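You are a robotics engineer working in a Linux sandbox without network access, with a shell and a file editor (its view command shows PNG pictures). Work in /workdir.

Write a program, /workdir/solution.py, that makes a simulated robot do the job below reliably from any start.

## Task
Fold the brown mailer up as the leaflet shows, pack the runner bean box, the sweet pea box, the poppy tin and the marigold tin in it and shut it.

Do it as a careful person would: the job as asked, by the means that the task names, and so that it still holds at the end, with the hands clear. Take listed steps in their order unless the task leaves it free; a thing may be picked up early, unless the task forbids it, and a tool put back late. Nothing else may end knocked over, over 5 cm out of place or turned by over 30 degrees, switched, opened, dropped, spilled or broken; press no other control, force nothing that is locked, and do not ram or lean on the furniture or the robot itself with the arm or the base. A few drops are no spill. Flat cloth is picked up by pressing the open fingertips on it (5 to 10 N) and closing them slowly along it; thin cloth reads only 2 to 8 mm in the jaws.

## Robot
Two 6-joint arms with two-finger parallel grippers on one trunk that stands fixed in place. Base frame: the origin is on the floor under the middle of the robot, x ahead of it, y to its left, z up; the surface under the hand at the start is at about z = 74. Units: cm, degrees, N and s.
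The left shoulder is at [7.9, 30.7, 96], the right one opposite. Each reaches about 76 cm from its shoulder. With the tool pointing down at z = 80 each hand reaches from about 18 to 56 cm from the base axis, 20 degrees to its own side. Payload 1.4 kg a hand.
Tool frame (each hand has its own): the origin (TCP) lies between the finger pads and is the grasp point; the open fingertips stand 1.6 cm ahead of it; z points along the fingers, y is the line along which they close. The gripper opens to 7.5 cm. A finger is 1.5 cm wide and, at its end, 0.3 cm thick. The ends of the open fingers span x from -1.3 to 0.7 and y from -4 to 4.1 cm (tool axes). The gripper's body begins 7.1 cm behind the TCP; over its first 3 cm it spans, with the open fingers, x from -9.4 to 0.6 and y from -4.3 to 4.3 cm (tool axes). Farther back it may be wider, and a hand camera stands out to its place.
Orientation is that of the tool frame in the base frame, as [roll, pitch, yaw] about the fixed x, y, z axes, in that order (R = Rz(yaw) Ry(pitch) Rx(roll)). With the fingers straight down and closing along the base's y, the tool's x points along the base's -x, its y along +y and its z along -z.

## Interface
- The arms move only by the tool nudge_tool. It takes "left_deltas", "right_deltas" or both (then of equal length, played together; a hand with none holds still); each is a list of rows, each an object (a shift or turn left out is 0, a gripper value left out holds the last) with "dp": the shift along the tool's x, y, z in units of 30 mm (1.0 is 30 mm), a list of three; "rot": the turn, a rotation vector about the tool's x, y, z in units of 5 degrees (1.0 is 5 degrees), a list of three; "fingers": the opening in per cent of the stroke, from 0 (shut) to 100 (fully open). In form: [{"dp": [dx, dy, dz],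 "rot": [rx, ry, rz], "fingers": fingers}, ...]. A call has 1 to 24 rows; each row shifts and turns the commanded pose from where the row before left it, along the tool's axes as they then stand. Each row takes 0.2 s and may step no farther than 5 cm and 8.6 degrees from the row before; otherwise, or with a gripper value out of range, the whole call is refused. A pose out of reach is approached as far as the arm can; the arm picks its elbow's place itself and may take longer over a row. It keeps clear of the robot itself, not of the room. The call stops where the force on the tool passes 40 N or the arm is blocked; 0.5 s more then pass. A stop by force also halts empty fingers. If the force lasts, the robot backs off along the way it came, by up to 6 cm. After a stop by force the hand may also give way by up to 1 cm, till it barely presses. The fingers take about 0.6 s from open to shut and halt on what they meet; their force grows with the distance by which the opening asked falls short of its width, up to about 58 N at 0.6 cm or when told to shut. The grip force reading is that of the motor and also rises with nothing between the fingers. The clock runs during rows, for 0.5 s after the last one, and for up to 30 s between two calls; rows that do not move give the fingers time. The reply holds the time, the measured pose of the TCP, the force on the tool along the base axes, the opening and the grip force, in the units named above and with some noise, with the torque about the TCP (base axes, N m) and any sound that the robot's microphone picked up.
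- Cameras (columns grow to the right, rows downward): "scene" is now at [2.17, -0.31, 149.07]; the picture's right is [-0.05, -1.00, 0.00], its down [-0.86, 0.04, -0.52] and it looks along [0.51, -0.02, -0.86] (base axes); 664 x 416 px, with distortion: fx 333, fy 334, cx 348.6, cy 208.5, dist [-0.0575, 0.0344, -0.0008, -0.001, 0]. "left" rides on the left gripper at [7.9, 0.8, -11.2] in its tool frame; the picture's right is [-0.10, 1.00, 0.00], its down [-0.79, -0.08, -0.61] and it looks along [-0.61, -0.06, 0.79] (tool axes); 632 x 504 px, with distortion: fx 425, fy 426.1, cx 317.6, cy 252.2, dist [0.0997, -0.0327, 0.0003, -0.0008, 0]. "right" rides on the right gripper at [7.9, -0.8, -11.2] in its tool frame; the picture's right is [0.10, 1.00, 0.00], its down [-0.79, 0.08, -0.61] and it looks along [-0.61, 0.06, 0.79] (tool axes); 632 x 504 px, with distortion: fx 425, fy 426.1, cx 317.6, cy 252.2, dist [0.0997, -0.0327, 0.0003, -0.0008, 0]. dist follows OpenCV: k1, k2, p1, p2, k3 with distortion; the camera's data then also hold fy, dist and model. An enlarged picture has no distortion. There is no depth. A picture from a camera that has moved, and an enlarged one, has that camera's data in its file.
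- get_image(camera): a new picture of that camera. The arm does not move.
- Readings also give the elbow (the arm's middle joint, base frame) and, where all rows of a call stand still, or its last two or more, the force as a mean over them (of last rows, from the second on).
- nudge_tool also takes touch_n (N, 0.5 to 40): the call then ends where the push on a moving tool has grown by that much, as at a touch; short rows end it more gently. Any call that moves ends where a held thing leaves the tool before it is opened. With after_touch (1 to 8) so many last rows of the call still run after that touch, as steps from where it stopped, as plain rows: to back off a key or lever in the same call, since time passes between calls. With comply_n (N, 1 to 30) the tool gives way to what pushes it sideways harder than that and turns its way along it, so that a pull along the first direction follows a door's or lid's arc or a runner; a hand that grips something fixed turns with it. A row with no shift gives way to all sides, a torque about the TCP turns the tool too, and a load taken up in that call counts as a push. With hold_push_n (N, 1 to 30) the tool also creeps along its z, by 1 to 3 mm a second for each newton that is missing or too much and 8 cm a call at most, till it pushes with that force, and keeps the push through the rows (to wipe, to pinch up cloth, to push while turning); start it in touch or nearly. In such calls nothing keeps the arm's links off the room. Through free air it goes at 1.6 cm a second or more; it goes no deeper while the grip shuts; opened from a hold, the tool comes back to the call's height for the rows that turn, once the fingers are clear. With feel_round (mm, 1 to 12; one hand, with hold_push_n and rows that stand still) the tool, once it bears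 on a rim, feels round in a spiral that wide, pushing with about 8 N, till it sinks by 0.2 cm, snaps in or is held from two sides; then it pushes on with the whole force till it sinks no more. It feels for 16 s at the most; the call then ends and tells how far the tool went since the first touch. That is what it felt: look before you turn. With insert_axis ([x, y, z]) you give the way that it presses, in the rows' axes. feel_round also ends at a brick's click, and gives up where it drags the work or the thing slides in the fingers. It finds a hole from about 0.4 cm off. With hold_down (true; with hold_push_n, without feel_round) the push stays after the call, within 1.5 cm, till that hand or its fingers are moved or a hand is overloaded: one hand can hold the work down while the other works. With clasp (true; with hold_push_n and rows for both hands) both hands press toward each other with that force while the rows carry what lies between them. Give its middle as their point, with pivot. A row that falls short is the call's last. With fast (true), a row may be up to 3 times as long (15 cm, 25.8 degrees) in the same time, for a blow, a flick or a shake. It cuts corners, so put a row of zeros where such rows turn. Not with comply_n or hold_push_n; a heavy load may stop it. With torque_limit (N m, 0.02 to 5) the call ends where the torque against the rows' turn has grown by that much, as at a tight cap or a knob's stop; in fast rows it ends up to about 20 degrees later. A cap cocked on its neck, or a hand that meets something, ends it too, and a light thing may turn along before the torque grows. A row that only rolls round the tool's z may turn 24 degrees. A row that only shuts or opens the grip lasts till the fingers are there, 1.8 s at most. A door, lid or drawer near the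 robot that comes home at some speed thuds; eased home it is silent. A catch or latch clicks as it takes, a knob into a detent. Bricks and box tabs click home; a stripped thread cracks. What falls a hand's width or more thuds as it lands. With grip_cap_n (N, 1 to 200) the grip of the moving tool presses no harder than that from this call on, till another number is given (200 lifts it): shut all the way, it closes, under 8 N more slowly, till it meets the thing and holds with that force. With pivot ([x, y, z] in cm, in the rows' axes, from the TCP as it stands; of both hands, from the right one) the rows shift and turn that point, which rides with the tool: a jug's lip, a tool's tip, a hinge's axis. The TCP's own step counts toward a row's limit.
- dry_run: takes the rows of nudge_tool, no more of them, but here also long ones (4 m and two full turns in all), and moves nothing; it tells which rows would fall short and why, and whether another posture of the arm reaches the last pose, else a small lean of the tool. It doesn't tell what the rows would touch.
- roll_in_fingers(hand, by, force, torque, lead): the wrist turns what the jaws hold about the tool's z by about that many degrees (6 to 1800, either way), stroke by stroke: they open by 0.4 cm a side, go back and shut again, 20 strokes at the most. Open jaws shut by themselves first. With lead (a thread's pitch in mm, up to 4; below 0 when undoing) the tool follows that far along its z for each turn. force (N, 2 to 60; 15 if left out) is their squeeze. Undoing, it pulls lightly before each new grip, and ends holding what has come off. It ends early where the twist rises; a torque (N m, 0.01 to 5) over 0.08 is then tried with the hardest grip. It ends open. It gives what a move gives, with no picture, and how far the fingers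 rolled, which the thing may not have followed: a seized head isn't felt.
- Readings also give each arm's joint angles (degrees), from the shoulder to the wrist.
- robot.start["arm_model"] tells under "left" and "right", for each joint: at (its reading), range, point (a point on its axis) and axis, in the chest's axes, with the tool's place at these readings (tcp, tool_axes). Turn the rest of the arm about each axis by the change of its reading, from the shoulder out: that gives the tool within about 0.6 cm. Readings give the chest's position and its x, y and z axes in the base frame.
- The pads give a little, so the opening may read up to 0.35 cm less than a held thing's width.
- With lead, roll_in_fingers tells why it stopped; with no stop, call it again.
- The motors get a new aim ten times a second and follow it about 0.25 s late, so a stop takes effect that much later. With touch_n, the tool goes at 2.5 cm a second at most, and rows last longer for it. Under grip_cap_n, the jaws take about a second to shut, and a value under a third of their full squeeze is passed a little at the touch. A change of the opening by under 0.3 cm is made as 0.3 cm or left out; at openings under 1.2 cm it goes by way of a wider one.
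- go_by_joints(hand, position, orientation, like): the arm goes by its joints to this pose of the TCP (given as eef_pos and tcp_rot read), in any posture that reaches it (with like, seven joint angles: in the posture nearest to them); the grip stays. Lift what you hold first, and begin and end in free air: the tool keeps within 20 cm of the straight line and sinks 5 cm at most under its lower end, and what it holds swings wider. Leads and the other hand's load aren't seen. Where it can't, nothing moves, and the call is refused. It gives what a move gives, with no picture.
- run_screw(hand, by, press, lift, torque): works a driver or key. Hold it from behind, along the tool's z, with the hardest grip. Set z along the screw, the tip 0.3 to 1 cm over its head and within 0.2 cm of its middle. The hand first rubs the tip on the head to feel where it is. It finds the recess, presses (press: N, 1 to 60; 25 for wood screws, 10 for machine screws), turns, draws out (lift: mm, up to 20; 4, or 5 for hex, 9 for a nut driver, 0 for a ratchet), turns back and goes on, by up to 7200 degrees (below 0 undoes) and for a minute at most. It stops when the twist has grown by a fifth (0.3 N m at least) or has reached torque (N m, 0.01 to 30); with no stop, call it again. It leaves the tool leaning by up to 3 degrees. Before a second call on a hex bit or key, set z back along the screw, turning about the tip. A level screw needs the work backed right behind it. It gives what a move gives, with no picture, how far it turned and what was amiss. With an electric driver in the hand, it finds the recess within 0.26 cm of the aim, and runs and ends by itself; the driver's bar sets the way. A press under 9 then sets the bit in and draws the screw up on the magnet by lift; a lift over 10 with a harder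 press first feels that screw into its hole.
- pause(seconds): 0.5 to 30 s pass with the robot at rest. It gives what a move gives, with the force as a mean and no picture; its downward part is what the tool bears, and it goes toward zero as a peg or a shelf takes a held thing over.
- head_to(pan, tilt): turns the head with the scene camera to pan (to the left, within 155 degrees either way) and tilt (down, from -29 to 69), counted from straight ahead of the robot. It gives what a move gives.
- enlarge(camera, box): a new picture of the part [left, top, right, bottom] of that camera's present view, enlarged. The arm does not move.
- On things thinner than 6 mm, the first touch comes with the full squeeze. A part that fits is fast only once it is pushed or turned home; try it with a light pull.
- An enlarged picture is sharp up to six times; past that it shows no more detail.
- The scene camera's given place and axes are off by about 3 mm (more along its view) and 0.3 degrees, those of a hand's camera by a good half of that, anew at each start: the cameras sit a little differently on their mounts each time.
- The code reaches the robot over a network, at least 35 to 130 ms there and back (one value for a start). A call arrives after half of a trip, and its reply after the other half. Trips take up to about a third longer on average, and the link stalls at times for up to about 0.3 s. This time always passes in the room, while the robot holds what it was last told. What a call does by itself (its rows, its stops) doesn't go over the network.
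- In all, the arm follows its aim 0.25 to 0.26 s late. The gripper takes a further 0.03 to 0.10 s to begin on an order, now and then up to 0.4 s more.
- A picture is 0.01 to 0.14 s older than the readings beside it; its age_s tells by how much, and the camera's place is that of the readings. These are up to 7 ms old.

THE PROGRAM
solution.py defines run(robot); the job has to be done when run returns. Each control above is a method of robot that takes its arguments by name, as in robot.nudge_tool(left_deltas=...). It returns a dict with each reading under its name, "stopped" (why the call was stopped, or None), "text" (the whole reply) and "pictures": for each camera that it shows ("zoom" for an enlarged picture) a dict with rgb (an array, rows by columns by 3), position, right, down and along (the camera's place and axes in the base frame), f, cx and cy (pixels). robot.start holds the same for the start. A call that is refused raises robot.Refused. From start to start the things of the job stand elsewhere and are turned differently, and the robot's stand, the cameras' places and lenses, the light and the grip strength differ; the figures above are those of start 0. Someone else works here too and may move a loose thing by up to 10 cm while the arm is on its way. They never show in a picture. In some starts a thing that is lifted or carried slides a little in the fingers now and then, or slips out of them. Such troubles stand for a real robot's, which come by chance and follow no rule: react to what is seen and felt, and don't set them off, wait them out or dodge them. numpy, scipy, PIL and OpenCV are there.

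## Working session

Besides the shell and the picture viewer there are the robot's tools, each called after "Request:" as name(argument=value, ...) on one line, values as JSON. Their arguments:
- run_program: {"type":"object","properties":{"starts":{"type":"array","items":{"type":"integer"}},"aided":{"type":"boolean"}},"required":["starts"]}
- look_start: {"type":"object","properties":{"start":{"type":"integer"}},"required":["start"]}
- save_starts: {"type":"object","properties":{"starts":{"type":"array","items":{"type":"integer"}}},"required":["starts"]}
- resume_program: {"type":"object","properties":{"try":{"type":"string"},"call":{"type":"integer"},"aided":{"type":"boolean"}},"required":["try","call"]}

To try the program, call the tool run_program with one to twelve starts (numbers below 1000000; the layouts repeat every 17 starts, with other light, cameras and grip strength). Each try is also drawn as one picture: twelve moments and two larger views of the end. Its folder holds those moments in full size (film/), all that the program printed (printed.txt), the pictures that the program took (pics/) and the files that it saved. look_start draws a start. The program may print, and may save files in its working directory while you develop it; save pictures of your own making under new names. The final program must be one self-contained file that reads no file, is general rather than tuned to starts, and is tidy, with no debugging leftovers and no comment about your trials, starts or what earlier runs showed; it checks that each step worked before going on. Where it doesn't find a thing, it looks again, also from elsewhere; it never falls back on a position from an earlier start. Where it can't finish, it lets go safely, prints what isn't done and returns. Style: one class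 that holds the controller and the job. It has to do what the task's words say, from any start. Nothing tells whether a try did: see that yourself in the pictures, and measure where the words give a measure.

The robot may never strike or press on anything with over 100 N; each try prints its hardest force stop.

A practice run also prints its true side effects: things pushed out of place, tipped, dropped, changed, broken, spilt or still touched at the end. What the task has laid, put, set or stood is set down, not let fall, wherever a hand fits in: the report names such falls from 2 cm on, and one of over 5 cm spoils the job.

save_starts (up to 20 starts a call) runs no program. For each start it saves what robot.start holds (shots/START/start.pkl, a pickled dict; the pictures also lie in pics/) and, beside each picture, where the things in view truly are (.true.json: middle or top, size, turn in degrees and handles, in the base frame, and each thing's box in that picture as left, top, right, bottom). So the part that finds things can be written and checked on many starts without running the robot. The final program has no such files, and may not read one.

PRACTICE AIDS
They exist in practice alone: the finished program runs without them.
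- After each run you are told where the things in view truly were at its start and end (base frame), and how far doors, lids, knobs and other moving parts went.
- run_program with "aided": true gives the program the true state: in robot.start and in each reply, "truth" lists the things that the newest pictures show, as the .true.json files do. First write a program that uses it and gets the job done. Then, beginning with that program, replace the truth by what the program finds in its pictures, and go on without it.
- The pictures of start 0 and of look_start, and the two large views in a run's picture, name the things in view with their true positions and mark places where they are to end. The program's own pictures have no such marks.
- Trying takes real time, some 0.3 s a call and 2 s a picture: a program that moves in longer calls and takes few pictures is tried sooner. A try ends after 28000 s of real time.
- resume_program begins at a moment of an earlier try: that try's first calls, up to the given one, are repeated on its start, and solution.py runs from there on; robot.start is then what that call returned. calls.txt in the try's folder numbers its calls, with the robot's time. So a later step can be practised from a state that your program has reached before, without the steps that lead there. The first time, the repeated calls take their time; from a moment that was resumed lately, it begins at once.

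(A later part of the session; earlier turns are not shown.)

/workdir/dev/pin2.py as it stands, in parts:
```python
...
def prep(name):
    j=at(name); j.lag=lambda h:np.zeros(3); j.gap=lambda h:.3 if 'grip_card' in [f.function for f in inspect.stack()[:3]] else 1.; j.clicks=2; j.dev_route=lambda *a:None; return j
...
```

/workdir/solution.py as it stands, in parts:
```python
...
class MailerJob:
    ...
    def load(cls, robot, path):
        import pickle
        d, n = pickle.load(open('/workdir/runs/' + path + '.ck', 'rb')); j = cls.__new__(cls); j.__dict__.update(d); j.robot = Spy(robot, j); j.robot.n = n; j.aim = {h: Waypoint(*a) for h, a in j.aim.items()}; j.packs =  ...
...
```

```bash
cd /workdir && grep -n -E "INTERR|!!" runs/108_start200/log.txt | cut -c1-260; grep -n -B6 -A6 INTERR runs/108_start200/log.txt | cut -c1-260; cat runs/108_start200/stops.txt | tail -30 | cut -c1-300
```

```text
55:[589/236] !! ['stopped in row 2 (right hand): the held thing left the tool; the commanded pose is now the measured one']
56:[591/237] !! ['stopped in row 5 (right hand): the held thing left the tool; the commanded pose is now the measured one']
72:[670/271] !! ['stopped in row 2 (left hand): the held thing left the tool; the commanded pose is now the measured one']
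119:[1013/403] !! ['the left forearm leant on something, up to 19 N', 'stopped in row 17 (left hand): the arm was blocked; the commanded pose is now the measured one']
120:[1013/403] INTERRUPTED a move was cut short
122:[1026/409] !! ['the left forearm leant on something, up to 5 N']
123:[1029/410] !! ['the left forearm leant on something, up to 5 N']
114-[969/392] gripped 0.25 {llw:100} l(-4.7 -5.6 4.5) F(-1 0 2) box -0.3 0.1 0.2/-0
115-[977/395] gripped 0.22 {rlw:99 llw:100} r(4.2 6.0 19.0) F(-1 5 2) box -0.3 0.1 0.1/-0
116-[981/396] twisted {rlw:99 llw:100 l:-6 tf:87} l(-4.9 -5.5 4.3) F(-0 -0 12) r(4.2 6.0 17.1) F(4 -1 4) box -0.3 0.2 0.2/1
117-[1008/402] LOOK17 40.4 3.4/-92 front:89 back:90 flap:52 lw:100 rw:102 mis 0.000 | err 0.3 0.2/1 
118-[1008/402] CHECKPOINT crease 108_start200 call 402
119-[1013/403] !! ['the left forearm leant on something, up to 19 N', 'stopped in row 17 (left hand): the arm was blocked; the commanded pose is now the measured one']
120:[1013/403] INTERRUPTED a move was cut short
121-[1021/408] LOOK18 40.4 3.4/-92 front:89 back:90 flap:52 lw:100 rw:102 mis 0.000 | err 0.3 0.2/1 
122-[1026/409] !! ['the left forearm leant on something, up to 5 N']
123-[1029/410] !! ['the left forearm leant on something, up to 5 N']
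124-[1029/410] clasped {rlw:99 llw:100} l(-8.2 6.7 2.6) F(-3 7 -3) r(8.2 6.6 2.8) F(0 3 -1) box -0.3 -0.3 0.1/-1
125-[1032/411] left {rlw:99 llw:100} l(-15.9 9.6 3.3) F(4 -7 2) r(15.9 9.6 3.2) F(-2 -4 1) box -0.2 -0.0 0.1/-1
126-[1037/414] LOOK19 39.3 3.3/-91 front:89 back:90 flap:52 lw:100 rw:102 mis 0.000 | err 0.3 0.2/-0 
chest axes: [[1.0, 0.0, 0.0001], [0.0, 1.0, 0.0], [-0.0001, 0.0, 1.0]]
head pan, tilt: [0.1, 61.9]
stops so far: 1
{'left': (array([50.49, 19.  , 77.  ]), array([-0.09, -0.86, -0.5 ]), array([0., 0., 0.])), 'right': (array([ 49.26, -12.98,  77.  ]), array([-0.03,  0.87, -0.5 ]), array([0., 0., 0.]))}
call 410
time: 1028.9
left_eef_pos: [46.94, 12.54, 77.01]
left_tcp_rot: [-121.0, -0.7, 173.6]
left_ft_force: [7.4, 2.5, -2.6]
left_moment: [-0.04, 0.02, -0.03]
left_finger_gap: 0.0
left_gripper_force: 42.4
left_joint angles: [4.6, 66.9, 0.0, 69.1, 47.7, 31.1, -3.5]
left_elbow: [32.2, 27.92, 106.41]
right_eef_pos: [46.37, -6.32, 77.83]
right_tcp_rot: [118.1, -0.7, -177.5]
right_ft_force: [3.0, -0.2, -1.2]
right_moment: [-0.02, 0.03, 0.04]
right_finger_gap: 0.0
right_gripper_force: 41.3
right_joint angles: [11.5, 60.9, 0.0, 82.7, 20.9, 29.3, 18.5]
right_elbow: [30.59, -25.01, 108.9]
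left joints allow a turn about the tool's z of: [120.0, -120.0]
right joints allow a turn about the tool's z of: [100.0, -140.0]
the left forearm leant on something, up to 5 N
chest position: [-0.01, -0.0, 96.0]
chest axes: [[1.0, 0.0, 0.0], [0.0, 1.0, 0.0], [0.0, 0.0, 1.0]]
head pan, tilt: [0.1, 61.9]
stops so far: 1
{'left': (array([47.28, 11.11, 77.  ]), array([-0.09, -0.86, -0.5 ]), array([0., 0., 0.])), 'right': (array([46.67, -4.88, 77.  ]), array([-0.03,  0.87, -0.5 ]), array([0., 0., 0.]))}
```

```bash
cd /workdir && cat src/h_lid.py
```

```text
    # ----- Shutting -----

    def square_up(self):
        """Bring the locked mailer back: turn and centre it between the hands, or else shove it in or out."""
        place, askew = self.facing_place(), wrap(-90 - turn_of(self.axes)[2])
        clasp = abs(askew) > 6 or abs(place[1] - self.origin[1]) > 1.5
        wall = np.sign(self.origin[0] - place[0])

        def approach(side):
            if clasp:
                return [Waypoint(self.at(side * u, 0, 3), self.tool(-52 * side, 12, (side, 0)), 7.5,
                                 -push * side * self.axes[:, 0]) for u, push in ((14.3, 0), (10.8, 0), (10.8, 6))]
            axes = self.tool(-60 * side, -7 * wall, (side * (wall < 0), -1))
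            return [Waypoint(self.at(side * u, wall * v, 3), axes, 0) for u, v in ((16, 9.5), (8, 9.5), (8, 6.6))]

        self.go({hand: self.way_to(hand, *approach(side)[0][:3]) for hand, side in SIDE.items()})
        self.go({hand: approach(side)[1:] for hand, side in SIDE.items()}, step=1)
        self.st("clasped", *HANDS)
        self.axes = self.axes @ turn(Z, np.clip(askew, -25, 25))
        self.origin = np.where((not clasp, clasp, False), place, self.origin)
        self.go({hand: approach(side)[::-1] for hand, side in SIDE.items()}, step=1, swing=3)
        self.st("left", *HANDS)

    def astride(self, hand, panel, u, v, angles, lean, opening, back=0.0):
        """A waypoint with a finger on each face of a panel, the hand leaning out to its own side."""
        rotation, _ = folded({**self.angles, **angles})[panel]
        inward = Y if panel == "front" else -Y
        axes = self.axes @ rotation @ turn(Z, SIDE[hand] * lean * inward[1]) @ frame(inward, SIDE[hand] * X)
        point = self.on(panel, SIDE[hand] * u, v, angles, axes, opening, off=0)
        return point._replace(tip=point.tip - back * axes[:, 2])

    def grip_card(self, hand, point, approach):
        """Come up to a panel from the given side and grip it."""
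        self.go({hand: self.way_to(hand, point.tip + approach, point.axes, point.opening) + [point]})
        self.go({hand: [(None, None, 0)]})
        self.st("gripped %.2f" % self.gap(hand), hand)
        if not 0.1 < self.gap(hand) < 0.5:
            raise Interrupted("the card is not between the fingers")

    def hold_front(self, hand):
        """Grip the front wall above the packs, and press the mailer on the table by it."""
        self.grip_card(hand, self.astride(hand, "front", 4.7, -9.7, {}, 55, 3), 5 * Z)
        self.go({hand: [self.aim[hand]._replace(push=-9 * Z)]})

    def leave_front(self, hand):
        tip, axes = self.aim[hand][:2]
        self.go({hand: [(tip, axes, 0)] * 2 + [(tip, axes, 2.5)] * 3 + [(tip + 5 * Z, axes)]})

    def crease_wing(self, hand):
        """Bend a wing in as far as the fingers have room, then pinch it flat on the lid so that it stays square."""
        name = hand + " wing"

        def wing(angle, opening=0, back=0.0):
            return self.astride(hand, name, 11.7, 17.5, {name: angle}, 60, opening, back)

        def lid(u, opening, behind, push=0.0):
            point = self.astride(hand, "lid", u, 17, {}, 63, opening)
            ahead = self.axes @ folded(self.angles)["lid"][0][:, 2]
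            return point._replace(tip=point.tip + (opening / 2 - behind) * ahead,
                                  push=-push * SIDE[hand] * self.axes[:, 0])

        self.face_robot()
        first = self.angles[name]
        self.hold_front(OTHER[hand])
        if first < 55:
            self.grip_card(hand, wing(first, 5), -5 * wing(first).axes[:, 2])
            self.angles[name] = 62
            self.go({hand: [wing(angle) for angle in range(10, 116, 15) if angle > first]}, swing=7.6)
            self.st("twisted", *HANDS)
            self.robot.pause(seconds=12)
            self.go({hand: [wing(angle) for angle in (105, 90, 75, 61)]}, swing=7.6)
            self.go({hand: [wing(61, 3), wing(61, 3, 5), lid(14.5, 4.4, 1.5)]})
        else:
            self.go({hand: self.way_to(hand, *lid(14.5, 4.4, 1.5)[:3])})
        self.st("wing free", hand)
        self.angles[name] = 96
        self.go({hand: [lid(*stage) for stage in ((11, 4.4, 1.5, 1), (8.4, 4.4, 1.5, 4), (7.5, 3.7, 0.8, 4),
                                                  (5.8, 2.8, 0.6, 2), (5.6, 1.1, 0.35), (5.6, 1.1, 0.35))]}, step=0.8)
        self.st("wing pinched %.2f" % self.gap(hand), *HANDS)
        self.robot.pause(seconds=14)
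        self.go({hand: [lid(u, 3.4, 0.8) for u in (5.6, 9, 13)]}, step=1.5)
        self.leave_front(OTHER[hand])

    def crease_flap(self):
        """Bend the tuck flap in, but only so far that it will spring out against the front wall."""
        def flap(lid, angle, opening=0, back=0.0):
            return self.astride("right", "flap", 4, 24.3, {"lid": lid, "flap": angle}, 45, opening, back)

        self.face_robot()
        angle = self.angles["flap"]
        first = flap(self.angles["lid"], angle, 5)
        self.hold_front("left")
        self.grip_card("right", first, -5 * first.axes[:, 2])
        self.angles["flap"] = 48
        self.go({"right": [flap(-a / 8, a) for a in range(15, 91, 15) if a > angle]}, swing=6)
        self.st("twisted", *HANDS)
        self.robot.pause(seconds=14)
        self.go({"right": [flap(-4, 75), flap(0, 55), flap(0, 52, 3), flap(0, 52, 3, 8)]}, swing=6)
        self.leave_front("left")

    def tuck(self):
        """One hand stands behind the back wall; the other swings the lid down by its flap.

        While the front finger bends the flap in past the rim, the rear one keeps the lid from rising.
        """
        def flap(lid, angle, opening=6.0, press=0.0, off=0.25):
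            point = self.on("flap", 1.3, 25.8, {"lid": lid, "flap": angle}, self.tool(18, 27, (-1, 0)),
                            opening, press, off=off)
            return self.by_pad(point, -self.axes[:, 1])

        def top(lid, press, opening=7):
            point = self.on("lid", 1, 19.3, {"lid": lid}, self.tool(18, 8, (-1, 0)), opening, press, off=0.3)
            return self.by_pad(point, self.axes[:, 1])

        def stop(push=0.0, u=0.9, v=6.7):
            return Waypoint(self.at(u, v, 3.5), self.tool(-58, -7), 0, -push * self.axes[:, 1])

        self.face_robot()
        start, bent = self.angles["lid"], self.angles["flap"]
        self.go({"right": self.way_to("right", stop(u=16, v=7).tip + 5 * Z, stop().axes, 0)
                 + [stop(u=11, v=7.9), stop(v=7.9), stop()],
                 "left": self.way_to("left", *flap(start, bent, off=4)[:3]) + [flap(start, bent, off=1)]})
        self.st("ready", *HANDS)
        self.angles.update(lid=91, flap=88)
        for lid, angle, opening, press, push in ((10, 62, 6, 2, 0), (30, 72, 6, 2.5, 0), (44, 80, 5.8, 3.5, 0),
                                                 (50, 90, 4.3, 5, 2)):
            if lid > start - 8:
                self.go({"left": [flap(lid, angle, opening, press)], "right": [stop(push)]}, step=1.2)
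                self.st("lid %d %d" % (lid, angle), *HANDS)
        press = 6.0
        for lid in (54, 55, 56, 60, 65, 69):
            self.go({"left": [flap(lid, 112, 4.1, press)], "right": [stop(4)]}, step=1.2)
            self.st("lid %d %.1f lag %.1f" % (lid, press, self.lag("left") @ self.axes[:, 1]), "left")
            press = np.clip(press + 1.1 * (0.4 - self.lag("left") @ self.axes[:, 1]), 3, 8.5)
        self.go({"left": [top(72, 4, 4.2), top(74, 4)], "right": [stop(2), stop()]}, step=1)
        self.st("taken", *HANDS)
        self.go({"left": [top(90, force) for force in (4, 8, 14, 18)]}, step=1)
        self.st("pressed", "left")
        self.robot.pause(seconds=6)
        self.go({"left": [top(90, 0), top(50, 0), (self.at(0, -4, 23), None)],
                 "right": [stop(v=7.9), stop(u=11, v=7.9)]}, step=1.5)
```

```bash
cd /workdir && grep -A26 "^call 403" runs/108_start200/stops.txt | cut -c1-250; grep -A26 "^call 409" runs/108_start200/stops.txt | cut -c1-250; grep -l "leant on" runs/*/log.txt; grep -h "leant on" runs/09[0-9]*/log.txt runs/10*/log.txt | cut -c1-200; ls runs/108_start200/film
```

```text
call 403
time: 1013.0
left_eef_pos: [49.91, 23.35, 79.71]
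left_tcp_rot: [-126.9, 5.2, 173.2]
left_ft_force: [0.3, 1.0, -0.1]
left_moment: [0.02, -0.02, 0.0]
left_finger_gap: 0.0
left_gripper_force: 43.1
left_joint angles: [-7.2, 70.6, 0.0, 50.5, 72.0, 37.9, -23.0]
left_elbow: [32.7, 33.28, 104.79]
right_eef_pos: [48.77, -14.46, 78.16]
right_tcp_rot: [118.2, -0.1, -178.3]
right_ft_force: [0.1, 0.8, -1.1]
right_moment: [-0.01, -0.01, 0.0]
right_finger_gap: 0.0
right_gripper_force: 41.5
right_joint angles: [1.2, 66.5, 0.0, 68.5, 45.9, 28.2, -1.0]
right_elbow: [32.19, -29.4, 106.51]
left joints allow a turn about the tool's z of: [90.0, -140.0]
right joints allow a turn about the tool's z of: [120.0, -120.0]
the left forearm leant on something, up to 19 N
chest position: [-0.01, -0.0, 96.0]
chest axes: [[1.0, 0.0, 0.0], [0.0, 1.0, 0.0], [0.0, 0.0, 1.0]]
head pan, tilt: [0.1, 61.9]
stops so far: 1
stopped in row 17 (left hand): the arm was blocked; the commanded pose is now the measured one
{'left': (array([50.54, 18.96, 77.  ]), array([-0.1 , -0.86, -0.5 ]), array([0., 0., 0.])), 'right': (array([ 49.2 , -13.01,  77.  ]), array([-0.03,  0.87, -0.5 ]), array([0., 0., 0.]))}
call 409
time: 1026.1
left_eef_pos: [50.42, 20.47, 77.77]
left_tcp_rot: [-121.4, 0.7, 173.5]
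left_ft_force: [1.9, 1.2, 0.2]
left_moment: [0.04, -0.02, -0.08]
left_finger_gap: 0.0
left_gripper_force: 42.3
left_joint angles: [-4.6, 82.1, 0.0, 35.7, 79.3, 33.0, -20.8]
left_elbow: [34.09, 32.29, 99.6]
right_eef_pos: [49.18, -14.24, 78.27]
right_tcp_rot: [118.1, -0.2, -178.0]
right_ft_force: [2.4, -0.9, -1.5]
right_moment: [-0.03, 0.05, 0.0]
right_finger_gap: 0.0
right_gripper_force: 41.6
right_joint angles: [1.5, 67.7, 0.0, 65.9, 47.7, 28.1, -1.2]
right_elbow: [32.4, -29.3, 105.99]
left joints allow a turn about the tool's z of: [100.0, -140.0]
right joints allow a turn about the tool's z of: [120.0, -120.0]
the left forearm leant on something, up to 5 N
chest position: [-0.02, -0.0, 96.0]
chest axes: [[1.0, 0.0, 0.0001], [0.0, 1.0, 0.0], [-0.0001, 0.0, 1.0]]
head pan, tilt: [0.1, 61.9]
stops so far: 1
{'left': (array([50.49, 19.  , 77.  ]), array([-0.09, -0.86, -0.5 ]), array([0., 0., 0.])), 'right': (array([ 49.26, -12.98,  77.  ]), array([-0.03,  0.87, -0.5 ]), array([0., 0., 0.]))}
call 410
runs/060_start1/log.txt
runs/074_start30/log.txt
runs/088_start47/log.txt
runs/108_start200/log.txt
[1013/403] !! ['the left forearm leant on something, up to 19 N', 'stopped in row 17 (left hand): the arm was blocked; the commanded pose is now the measured one']
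[1026/409] !! ['the left forearm leant on something, up to 5 N']
[1029/410] !! ['the left forearm leant on something, up to 5 N']
00_0s.png
01_34s.png
02_71s.png
03_103s.png
04_145s.png
05_205s.png
06_371s.png
07_527s.png
08_699s.png
09_819s.png
10_968s.png
11_1078s.png
```

```bash
cd /workdir && grep -n -A22 "def facing_place" src/*.py | cut -c1-170; grep -n -A14 "def is_facing" src/*.py| cut -c1-170;  grep -n -A14 "def farthest" src/*.py| cut -c1-170; grep -n -A10 "def tool" src/*.py| cut -c1-170
```

```text
src/f_fold.py:136:    def facing_place(self):
src/f_fold.py-137-        """Where the mailer is to stand while its front wall faces the robot."""
src/f_fold.py-138-        return vec(min(max(40.3, self.top[:, 0].min() + 8), self.farthest() - 0.9), self.middle, TABLE)
src/f_fold.py-139-
src/f_fold.py-140-    def farthest(self):
src/f_fold.py-141-        """How far out the mailer may stand and leave the wrists room in front of the leaflet."""
src/f_fold.py-142-        return max(self.leaflet[:, 0].min() - 19, 39.8)
src/f_fold.py-143-
src/f_fold.py-144-    def is_facing(self, slack=1.0):
src/f_fold.py-145-        return (np.linalg.norm(self.origin - self.facing_place()) < 2 * slack
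src/f_fold.py-146-                and STAND_FRONT + 22 < self.origin[0] < self.farthest() + (slack - 1) / 2
src/f_fold.py-147-                and abs(wrap(turn_of(self.axes)[2] + 90)) < 6 * slack)
src/f_fold.py-148-
src/f_fold.py-149-    def carry(self):
src/f_fold.py-150-        """Take the mailer by its front wall and turn it to face the robot, as far as one grip goes."""
src/f_fold.py-151-        hand, way, origin, axes = self.carry_plan(self.facing_place(), -90)
src/f_fold.py-152-        first, last = way[0], way[-1]
src/f_fold.py-153-        self.log("carry", hand, len(way))
src/f_fold.py-154-        self.go({hand: self.way_to(hand, first.tip - 7 * first.axes[:, 2], first.axes, 4) + [first]})
src/f_fold.py-155-        self.go({hand: [(None, None, 0)]}, grip_cap_n=20)
src/f_fold.py-156-        self.go({hand: [(point.tip + 0.4 * Z, point.axes) for point in way] + [last]}, step=2, swing=5)
src/f_fold.py-157-        self.origin, self.axes = origin, axes
src/f_fold.py-158-        self.go({hand: [(None, None, 3), (None, None, 3), (last.tip - 7 * last.axes[:, 2], None)]},
src/f_fold.py:144:    def is_facing(self, slack=1.0):
src/f_fold.py-145-        return (np.linalg.norm(self.origin - self.facing_place()) < 2 * slack
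src/f_fold.py-146-                and STAND_FRONT + 22 < self.origin[0] < self.farthest() + (slack - 1) / 2
src/f_fold.py-147-                and abs(wrap(turn_of(self.axes)[2] + 90)) < 6 * slack)
src/f_fold.py-148-
src/f_fold.py-149-    def carry(self):
src/f_fold.py-150-        """Take the mailer by its front wall and turn it to face the robot, as far as one grip goes."""
src/f_fold.py-151-        hand, way, origin, axes = self.carry_plan(self.facing_place(), -90)
src/f_fold.py-152-        first, last = way[0], way[-1]
src/f_fold.py-153-        self.log("carry", hand, len(way))
src/f_fold.py-154-        self.go({hand: self.way_to(hand, first.tip - 7 * first.axes[:, 2], first.axes, 4) + [first]})
src/f_fold.py-155-        self.go({hand: [(None, None, 0)]}, grip_cap_n=20)
src/f_fold.py-156-        self.go({hand: [(point.tip + 0.4 * Z, point.axes) for point in way] + [last]}, step=2, swing=5)
src/f_fold.py-157-        self.origin, self.axes = origin, axes
src/f_fold.py-158-        self.go({hand: [(None, None, 3), (None, None, 3), (last.tip - 7 * last.axes[:, 2], None)]},
src/f_fold.py:140:    def farthest(self):
src/f_fold.py-141-        """How far out the mailer may stand and leave the wrists room in front of the leaflet."""
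src/f_fold.py-142-        return max(self.leaflet[:, 0].min() - 19, 39.8)
src/f_fold.py-143-
src/f_fold.py-144-    def is_facing(self, slack=1.0):
src/f_fold.py-145-        return (np.linalg.norm(self.origin - self.facing_place()) < 2 * slack
src/f_fold.py-146-                and STAND_FRONT + 22 < self.origin[0] < self.farthest() + (slack - 1) / 2
src/f_fold.py-147-                and abs(wrap(turn_of(self.axes)[2] + 90)) < 6 * slack)
src/f_fold.py-148-
src/f_fold.py-149-    def carry(self):
src/f_fold.py-150-        """Take the mailer by its front wall and turn it to face the robot, as far as one grip goes."""
src/f_fold.py-151-        hand, way, origin, axes = self.carry_plan(self.facing_place(), -90)
src/f_fold.py-152-        first, last = way[0], way[-1]
src/f_fold.py-153-        self.log("carry", hand, len(way))
src/f_fold.py-154-        self.go({hand: self.way_to(hand, first.tip - 7 * first.axes[:, 2], first.axes, 4) + [first]})
src/f_fold.py:4:    def tool(self, toward_u, toward_v, camera_side=(0, -1)):
src/f_fold.py-5-        """Tool axes with the fingers down, but tilted by these angles toward +u and +v."""
src/f_fold.py-6-        slope = np.tan(np.radians([toward_u, toward_v]))
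src/f_fold.py-7-        return self.axes @ frame(np.r_[slope, -1], vec(*camera_side, 0))
src/f_fold.py-8-
src/f_fold.py-9-    def on(self, panel, u, v, angles, axes=None, opening=None, press=0.0, shove=0.0, off=0.4):
src/f_fold.py-10-        """A waypoint on a panel's outer face, at the place that is (u, v) in the flat blank.
src/f_fold.py-11-
src/f_fold.py-12-        The panel is pressed the way that it folds, and shoved toward its crease.
src/f_fold.py-13-        """
src/f_fold.py-14-        rotation, shift = folded({**self.angles, "floor": 0, **angles})[panel]
```

View /workdir/runs/108_start200/film/10_968s.png

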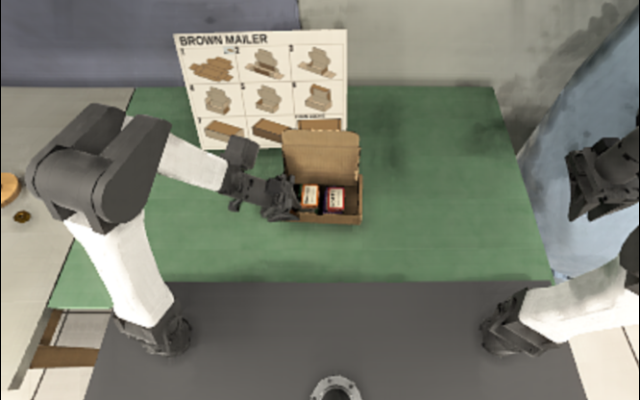

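```bash
cd /workdir && python3 - <<'E'
import pickle,glob,numpy as np
src=open('solution.py').read(); exec(src)
for f in sorted(glob.glob('runs/102_start*/prep.ck'))+sorted(glob.glob('runs/09[0-9]_start*/prep.ck')):
    d,n=pickle.load(open(f,'rb')); s=int(f.split('start')[1].split('/')[0])
    L=d['leaflet']; print(s%17,s,'leaflet x %.1f..%.1f y %.1f..%.1f'%(L[:,0].min(),L[:,0].max(),L[:,1].min(),L[:,1].max()),'top x %.1f y %.1f..%.1f'%(d['top'][:,0].min(),d['top'][:,1].min(),d['top'][:,1].max()),'mid %.1f'%d['middle'])
E
grep -h "leant on" runs/060_start1/log.txt runs/074_start30/log.txt runs/088_start47/log.txt | cut -c1-200
```

```text
13 200 leaflet x 59.0..81.0 y -3.0..48.5 top x 19.5 y -52.5..67.5 mid 3.8
14 201 leaflet x 73.0..89.5 y -33.0..15.0 top x 23.0 y -67.0..51.5 mid -3.9
15 202 leaflet x 67.5..84.0 y -13.0..35.5 top x 18.5 y -53.0..66.0 mid 3.2
16 203 leaflet x 70.0..89.5 y -16.0..32.5 top x 23.0 y -52.5..67.0 mid 3.6
1 205 leaflet x 77.5..94.5 y -10.0..37.5 top x 27.5 y -47.5..71.0 mid 5.9
6 210 leaflet x 79.0..95.5 y -27.5..20.5 top x 28.0 y -62.5..57.0 mid -1.4
9 213 leaflet x 61.5..84.5 y -41.0..9.5 top x 18.5 y -62.5..56.5 mid -1.5
11 215 leaflet x 83.0..100.5 y -33.0..15.0 top x 32.0 y -67.5..52.5 mid -3.8
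13 217 leaflet x 58.5..81.0 y -2.5..50.0 top x 18.5 y -52.5..68.5 mid 4.0
13 234 leaflet x 57.5..79.0 y -2.5..48.5 top x 18.5 y -52.0..67.0 mid 3.8
1 1 leaflet x 77.5..94.0 y -10.0..38.0 top x 27.5 y -47.5..71.5 mid 6.0
14 14 leaflet x 73.5..90.0 y -33.0..15.0 top x 23.0 y -67.5..52.0 mid -3.9
7 7 leaflet x 72.5..89.5 y -31.5..17.0 top x 23.0 y -67.0..52.0 mid -3.8
9 111 leaflet x 61.5..84.5 y -41.5..9.5 top x 18.5 y -62.5..57.0 mid -1.4
13 13 leaflet x 57.0..79.5 y -3.0..48.0 top x 18.0 y -52.5..67.0 mid 3.6
13 115 leaflet x 57.0..79.0 y -3.5..48.0 top x 18.0 y -52.5..66.5 mid 3.5
14 116 leaflet x 73.0..89.5 y -33.5..15.0 top x 22.5 y -68.0..52.0 mid -4.0
[255/127] !! ['the right forearm leant on something, up to 4 N']
[258/128] !! ['the right forearm leant on something, up to 5 N']
[262/129] !! ['the right forearm leant on something, up to 7 N']
[363/155] !! ['the left forearm leant on something, up to 13 N']
[356/157] !! ['the left forearm leant on something, up to 17 N', 'stopped in row 17 (left hand): the arm was blocked; the commanded pose is now the measured one']
[378/165] !! ['the left forearm leant on something, up to 11 N', 'stopped in row 20 (left hand): the arm was blocked; the commanded pose is now the measured one']
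```

```bash
cd /workdir; grep -h -B1 -A3 "clasped" runs/09[0-9]*/log.txt runs/10*/log.txt | cut -c1-200 | head -80
```

```text
[1083/497] LOOK24 43.7 18.0/-82 front:89 back:90 lid:26 flap:63 lw:100 rw:100 mis 0.000 | err -0.0 0.3/-1 
[1095/500] clasped {rlw:97 llw:99} l(-10.3 -0.2 3.1) F(-6 0 -0) r(10.1 -0.4 3.4) F(7 -2 1) box 0.0 -0.2 0.1/0
[1100/501] left {rlw:97 llw:99} l(-14.1 0.1 3.1) F(1 -3 1) r(14.4 -0.3 2.6) F(-2 -2 -1) box 0.0 1.3 0.1/-0
[1106/504] LOOK25 45.1 3.7/-90 front:89 back:90 lid:28 flap:65 lw:98 rw:102 mis 0.000 | err -0.1 0.1/0 
[1115/506] clasped {rlw:97 llw:99} l(-8.2 6.9 3.1) F(-1 5 -1) r(8.1 6.6 2.8) F(0 4 -2) box 0.1 -0.2 0.1/1
[1118/507] left {rlw:97 llw:99} l(-15.9 9.5 3.0) F(-2 8 -3) r(16.0 9.5 3.1) F(-1 -1 0) box 0.3 -0.3 0.1/4
[1123/510] LOOK26 40.0 3.5/-86 front:89 back:90 lid:28 flap:66 lw:98 rw:99 mis 0.000 | err -0.1 0.0/0 
[1129/511] ready {rlw:97 llw:99 l:27 tf:67} l(1.3 -0.2 18.1) F(0 0 1) r(1.0 6.5 3.1) F(0 -4 1) box 0.1 -0.2 0.1/-0
--
[1158/530] LOOK27 42.9 21.5/-76 front:89 back:90 lid:26 flap:66 lw:98 rw:98 mis 0.000 | err -0.1 0.2/-2 
[1171/533] clasped {rlw:97 llw:99} l(-10.3 -0.0 3.2) F(-7 2 -1) r(10.0 -0.3 3.6) F(5 5 -2) box -0.0 -0.1 0.1/-0
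[1177/535] left {rlw:97 llw:99} l(-14.4 -0.1 3.1) F(0 -1 -0) r(14.2 0.1 2.8) F(-1 2 -2) box -0.2 3.2 0.1/0
[1183/538] LOOK28 46.1 3.8/-90 front:89 back:90 lid:27 flap:64 lw:98 rw:99 mis 0.000 | err -0.1 -0.0/0 
[1192/540] clasped {rlw:97 llw:99} l(-8.2 7.0 3.1) F(1 2 0) r(8.3 6.6 2.7) F(-0 9 -3) box 0.0 -0.3 0.1/-0
[1196/541] left {rlw:97 llw:99} l(-15.8 9.4 3.0) F(1 -1 -0) r(15.9 9.6 3.2) F(3 6 -2) box 0.8 -1.0 0.1/7
[1201/544] LOOK29 39.4 3.1/-83 front:89 back:90 lid:28 flap:66 lw:93 rw:96 mis 0.000 | err -0.1 0.1/0 lw:99
[1208/545] ready {rlw:97 llw:99 l:27 tf:69} l(1.3 -0.1 18.1) F(-0 1 1) r(1.0 6.6 3.0) F(0 3 -1) box 0.1 -0.1 0.1/-0
--
[1237/565] LOOK31 42.7 21.1/-73 front:89 back:90 lid:26 flap:66 lw:96 rw:97 mis 0.000 | err -0.1 0.1/1 
[1257/568] clasped {rlw:97 llw:99} l(-10.3 -0.1 3.1) F(-6 2 -1) r(10.1 -0.2 3.6) F(5 3 -0) box 0.1 -0.1 0.1/0
[1263/570] left {rlw:97 llw:99} l(-14.2 -0.1 3.2) F(0 -1 1) r(14.3 0.0 2.8) F(-1 0 -2) box -0.1 3.5 0.1/0
[1269/573] LOOK32 46.3 3.8/-90 front:89 back:90 lid:27 flap:66 lw:97 rw:99 mis 0.000 | err -0.2 0.1/0 
[1278/575] clasped {rlw:97 llw:99 l:27} l(-8.1 6.7 3.0) F(-1 8 -2) r(8.1 6.5 2.5) F(-1 -4 1) box 0.2 -0.4 0.1/1
[1283/576] left {rlw:97 llw:99 l:27} l(-15.8 9.4 2.8) F(1 -6 1) r(15.8 9.6 3.2) F(-3 -7 2) box 0.5 -0.4 0.1/3
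[1287/579] LOOK33 40.1 3.3/-86 front:89 back:90 lid:28 flap:67 lw:94 rw:99 mis 0.000 | err -0.0 0.2/1 
[1293/580] ready {rlw:97 llw:99 l:27 tf:69} l(1.2 -0.1 17.9) F(2 0 0) r(1.1 6.5 3.2) F(-0 3 -2) box 0.0 -0.3 0.1/-1
--
[1029/410] !! ['the left forearm leant on something, up to 5 N']
[1029/410] clasped {rlw:99 llw:100} l(-8.2 6.7 2.6) F(-3 7 -3) r(8.2 6.6 2.8) F(0 3 -1) box -0.3 -0.3 0.1/-1
[1032/411] left {rlw:99 llw:100} l(-15.9 9.6 3.3) F(4 -7 2) r(15.9 9.6 3.2) F(-2 -4 1) box -0.2 -0.0 0.1/-1
[1037/414] LOOK19 39.3 3.3/-91 front:89 back:90 flap:52 lw:100 rw:102 mis 0.000 | err 0.3 0.2/-0 
[1043/415] ready {rlw:99 llw:100 tf:51} l(1.2 6.5 20.9) F(4 3 1) r(1.0 6.6 3.1) F(0 1 0) box -0.3 -0.3 0.1/-1
```

```bash
cd /workdir && sed -n 1,200p src/f_fold.py
```

```text
    # ----- Folding: the front and back walls -----

    def tool(self, toward_u, toward_v, camera_side=(0, -1)):
        """Tool axes with the fingers down, but tilted by these angles toward +u and +v."""
        slope = np.tan(np.radians([toward_u, toward_v]))
        return self.axes @ frame(np.r_[slope, -1], vec(*camera_side, 0))

    def on(self, panel, u, v, angles, axes=None, opening=None, press=0.0, shove=0.0, off=0.4):
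        """A waypoint on a panel's outer face, at the place that is (u, v) in the flat blank.

        The panel is pressed the way that it folds, and shoved toward its crease.
        """
        rotation, shift = folded({**self.angles, "floor": 0, **angles})[panel]
        push = rotation @ np.r_[-shove * vec(*PANELS[panel].way), press]
        return Waypoint(self.at(*(rotation @ vec(u, v, -off) + shift)), axes, opening, self.axes @ push)

    @staticmethod
    def by_pad(point, outward):
        """The same waypoint for the pad of one open finger: the one on the outward side."""
        across = point.axes[:, 1] * np.sign(point.axes[:, 1] @ outward)
        return point._replace(tip=point.tip - across * point.opening / 2)

    def pinning(self, u, v, axes, force):
        """Waypoints that come down on flat card and pin it to the table."""
        return [(self.at(u, v, 1.6), axes, 0), (self.at(u, v, 0.5), axes, 0, -force * Z)]

    def lift_edge(self, hand, edge, angles, shove):
        """Swing flat card up by the friction of a pad on its edge; anew and harder if it slips off."""
        for shove in shove + np.arange(4):
            self.go({hand: [edge(5, 1.2), edge(0, 1, -3)]})
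            self.go({hand: [edge(0, 0, -4, shove), edge(0, 0, -2, shove), edge(0, 0, -2, shove)]}, step=1)
            self.go({hand: [edge(a, 0, min(a / 4, 2.5), shove) for a in angles]}, step=1)
            give = self.tip(hand, self.command[hand])[0] - self.aim[hand].tip
            self.st("lift %d lag %.2f" % (shove, self.lag(hand) @ give / (give @ give)), hand)
            if self.lag(hand) @ give < 0.55 * give @ give:
                return self.go({hand: [edge(0.7 * angles[-1], shove=0.4 * shove), edge(0.45 * angles[-1], 0.3),
                                       edge(0.45 * angles[-1], 3)]}, step=1.5)
            self.go({hand: [edge(angles[-1], 2)]})
        raise Interrupted("the card slipped off the finger")

    def raise_walls(self):
        """With the lid to one side: crease the front and back walls so that they stay up."""
        rear, fore = HANDS if self.axes[1, 1] > 0 else HANDS[::-1]
        near = -np.sign(self.axes[0, 0])
        u = 3 * near * (1 if self.origin[0] > 35.5 else -1)

        def lean(angle):
            return frame(vec(0, -near * sin(angle), -cos(angle)), -X)

        def swung(angle, radius):
            return self.at(u, 5.65 + radius * cos(angle), radius * sin(angle))

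        def edge(angle, beyond=0.0, lift=0.0, shove=0.0):
            push = self.axes @ turn(X, -angle) @ vec(0, shove, lift)
            point = Waypoint(swung(180 - angle, 17.1 + beyond), self.tool(0, 5, (near, 0)), 7.5, push)
            return self.by_pad(point, -self.axes[:, 1])

        def front(angle, press=0.0, shove=0.0, off=0.4):
            return self.on("front", u, -10.15, {"front": angle}, lean(54 + angle / 12), 0, press, shove, off)

        def back(angle, press=0.0, off=0.4):
            return self.on("back", u, 11.4, {"back": angle}, lean(-56), 0, press, off=off)

        rest = max(self.angles["back"], 6)
        if self.angles["front"] < 14:
            # A little fold in the back crease leaves both ends of the blank off the table.
            self.go({rear: self.way_to(rear, self.at(u, 7.5, 8), lean(-50), 0) + self.pinning(u, 7.5, lean(-50), 18),
                     fore: self.way_to(fore, *edge(25, 3)[:3])})
            self.lift_edge(fore, edge, (3, 8, 16, 26, 35), 12)
            self.st("rocked")
            to_floor = [(self.at(u, 7.5, 0.5), None), (self.at(u, 7, 3), lean(-34)), (self.at(u, 0, 3), None)]
        else:
            self.go({rear: self.way_to(rear, self.at(u, 1, 9), lean(-34), 0),
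                     fore: self.way_to(fore, self.at(u, -17, 9), lean(8), 0)})
            to_floor = [(self.at(u, 0, 3), None)]
        # The shut fingers slide under the front wall and fold it over.
        self.go({fore: [(self.at(u, -16, 7), lean(8), 0), (self.at(u, -15, 3), lean(54)),
                        (self.at(u, -13, 0.65), None)]})
        self.st("ramp", fore)
        self.go({fore: [(self.at(u, -9.6, 0.65), None)]}, step=1.2)
        self.go({rear: to_floor})
        self.go({rear: [(self.at(u, 0, 0.5), None, 0, -18 * Z)]}, step=1)
        self.go({fore: [front(a, 6.5) for a in (15, 30, 50, 70, 90, 110, 125, 138)]}, step=1.5)
        self.go({fore: [front(144, 9), front(145, 12, 5)]})
        self.st("front over", fore)
        if self.tip(fore)[0][2] < TABLE + 1.1:
            raise Interrupted("the front wall was missed")
        # The folded front wall pins the mailer while the other hand goes round behind the lid.
        low = max(rest - 12, 0)
        self.go({rear: [(self.at(u, 0.3, 0.5), None), (self.at(u, 3, 6), None), (swung(rest + 12, 25.5), None),
                        (swung(low + 7, 25), lean(-56)), (swung(low + 1.5, 23.7), None)]})
        self.st("ramp", rear)
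        self.go({rear: [(swung(low + 1.8, 21), None), (swung(low + 3, 20), None)]}, step=1.2)
        self.go({rear: [(swung(a, radius), lean(-tilt)) for a, radius, tilt in (
            (10, 20, 58), (20, 19.8, 64), (30, 19.5, 68), (40, 18.5, 68), (50, 16, 68), (58, 13, 66), (67, 10, 62),
            (78, 7, 58)) if a > low] + [back(a, 5.5) for a in (100, 120, 132, 142)]}, step=2)
        self.st("back over", rear, fore)
        self.go({fore: [front(145, 11, 3)], rear: [back(146, 8)]})
        for _ in range(2):
            self.robot.pause(seconds=22)
        self.st("pressed", rear, fore)
        self.go({fore: [front(140, 8, 4)], rear: [back(a, off=0.5) for a in (135, 110, 85, 55)]
                 + [(self.at(u, 17, 5), lean(-50))]}, step=1.5)
        self.go({fore: [front(a, off=0.5) for a in (135, 110, 80, 55)] + [(self.at(u, -14, 6), lean(40))]}, step=2)
        # As it springs back, the front wall pushes the mailer off the finger.
        self.origin, self.axes = self.at(0, 2), self.axes @ turn(Z, 1.5 * u)
        self.angles.update(floor=0, front=86, back=83)

    def carry_plan(self, origin, yaw):
        """The hand and the waypoints that take the mailer by its front wall farthest toward a pose."""
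        spin = wrap(yaw - turn_of(self.axes)[2])
        wall, _ = folded(self.angles)["front"]
        card, plans = KDTree(self.card_points()), []
        for hand, u, side, lean in product(HANDS, (-6, -3, 3, 6), (1, -1), (-25, 0, 25)):
            if (self.chain[hand]["point"][0] - self.origin) @ self.axes[:, 1] > -5:
                continue
            axes = self.axes @ wall @ turn(Z, lean) @ frame(Y, side * X)
            tip = self.on("front", u, -8.6, {}, off=0).tip
            way, angles = [], self.reach(hand, tip - 3 * axes[:, 2], axes)
            for part in np.linspace(0, 1, 9):
                swing, place = turn(Z, part * spin), self.origin + part * (origin - self.origin)
                pose = place + swing @ (tip - self.origin), swing @ axes
                if angles is None or (angles := self.reach(hand, *pose, angles)) is None:
                    break
                centres, radii = (balls[-9:] for balls in self.arm_balls(hand, angles, 0))
                if np.min(card.query(self.origin + (centres - place) @ swing)[0] - radii) < 1.2:
                    break
                way.append(Waypoint(*pose))
                cost = abs(u) + abs(lean) / 5 + way[0].tip[1] * SIDE[hand] - 50 * len(way)
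                plans.append((cost, hand, way[:], place, swing @ self.axes))
        if not plans:
            raise Unfinished("the front wall is out of reach")
        return min(plans, key=lambda plan: plan[0])[1:]

    def facing_place(self):
        """Where the mailer is to stand while its front wall faces the robot."""
        return vec(min(max(40.3, self.top[:, 0].min() + 8), self.farthest() - 0.9), self.middle, TABLE)

    def farthest(self):
        """How far out the mailer may stand and leave the wrists room in front of the leaflet."""
        return max(self.leaflet[:, 0].min() - 19, 39.8)

    def is_facing(self, slack=1.0):
        return (np.linalg.norm(self.origin - self.facing_place()) < 2 * slack
                and STAND_FRONT + 22 < self.origin[0] < self.farthest() + (slack - 1) / 2
                and abs(wrap(turn_of(self.axes)[2] + 90)) < 6 * slack)

    def carry(self):
        """Take the mailer by its front wall and turn it to face the robot, as far as one grip goes."""
        hand, way, origin, axes = self.carry_plan(self.facing_place(), -90)
        first, last = way[0], way[-1]
        self.log("carry", hand, len(way))
        self.go({hand: self.way_to(hand, first.tip - 7 * first.axes[:, 2], first.axes, 4) + [first]})
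        self.go({hand: [(None, None, 0)]}, grip_cap_n=20)
        self.go({hand: [(point.tip + 0.4 * Z, point.axes) for point in way] + [last]}, step=2, swing=5)
        self.origin, self.axes = origin, axes
        self.go({hand: [(None, None, 3), (None, None, 3), (last.tip - 7 * last.axes[:, 2], None)]},
                grip_cap_n=200)

    # ----- Folding: the ears and the sides -----

    def pin_floor(self, hand, u, force, v=-0.7):
        """Reach into the mailer and pin its floor."""
        axes = self.tool(-30 * SIDE[hand], 27)
        inside = self.at(u, -0.7, 1.6)
        self.go({hand: self.way_to(hand, inside - 10 * axes[:, 2], axes, 0) + [(inside, axes)]
                 + self.pinning(u, v, axes, force)})
        if self.reply[hand + "_ft_force"][2] > 25:
            self.go({hand: [self.aim[hand]._replace(push=-force * 23 / self.reply[hand + "_ft_force"][2] * Z)]})

    def unpin(self, hand):
        tip, axes = self.aim[hand][:2]
        inside = self.at((tip - self.origin) @ self.axes[:, 0], -0.7, 1.6)
        self.go({hand: [(tip, axes), (tip + Z, axes), (inside, axes), (inside - 11 * axes[:, 2], axes)]})

    def ears_out(self, hand):
        return [ear for ear in ("back", "front") if self.angles[f"{hand} {ear} ear"] < 87]

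    def fold_ears(self, hand):
        """Bend the ears of one side well past square, so that they stay turned in.

        The pinning hand leans the front wall out a little, which keeps its ear off the floor.
        """
        side, other = SIDE[hand], OTHER[hand]
        # The ear's angle, and how far the hand leans out, leans to the robot and is rolled there.
        leans = {"back": ([0, 60, 90, 145], [50, 45, 40, 25], [14, 18, 28, 38], [0, 0, 0, 0]),
                 "front": ([0, 60, 90, 145], [15, 30, 35, 38], [22, 16, 10, 0], [2.4, 0.9, 0.3, 0])}
        self.face_robot()
        self.pin_floor(other, -2 * side, 16, -2.4 if self.angles["front"] > 80 else -0.7)
        self.angles["front"] = min(self.angles["front"], 80)
        self.st("pinned", other)
        for ear in self.ears_out(hand):
            name, (stages, out, back, aside) = f"{hand} {ear} ear", leans[ear]
            v, most, outside = (7.8, 157, 19) if ear == "back" else (-7.8, 144, 13.8)
            start = self.angles[name]
            clear = -3 * self.axes @ unit(folded(self.angles)[name][0][:, 2] * (1, 1, 0))

            def behind(angle, press=0.0, u=13.8):
                axes = self.tool(-side * np.interp(angle, stages, out), np.interp(angle, stages, back),
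```

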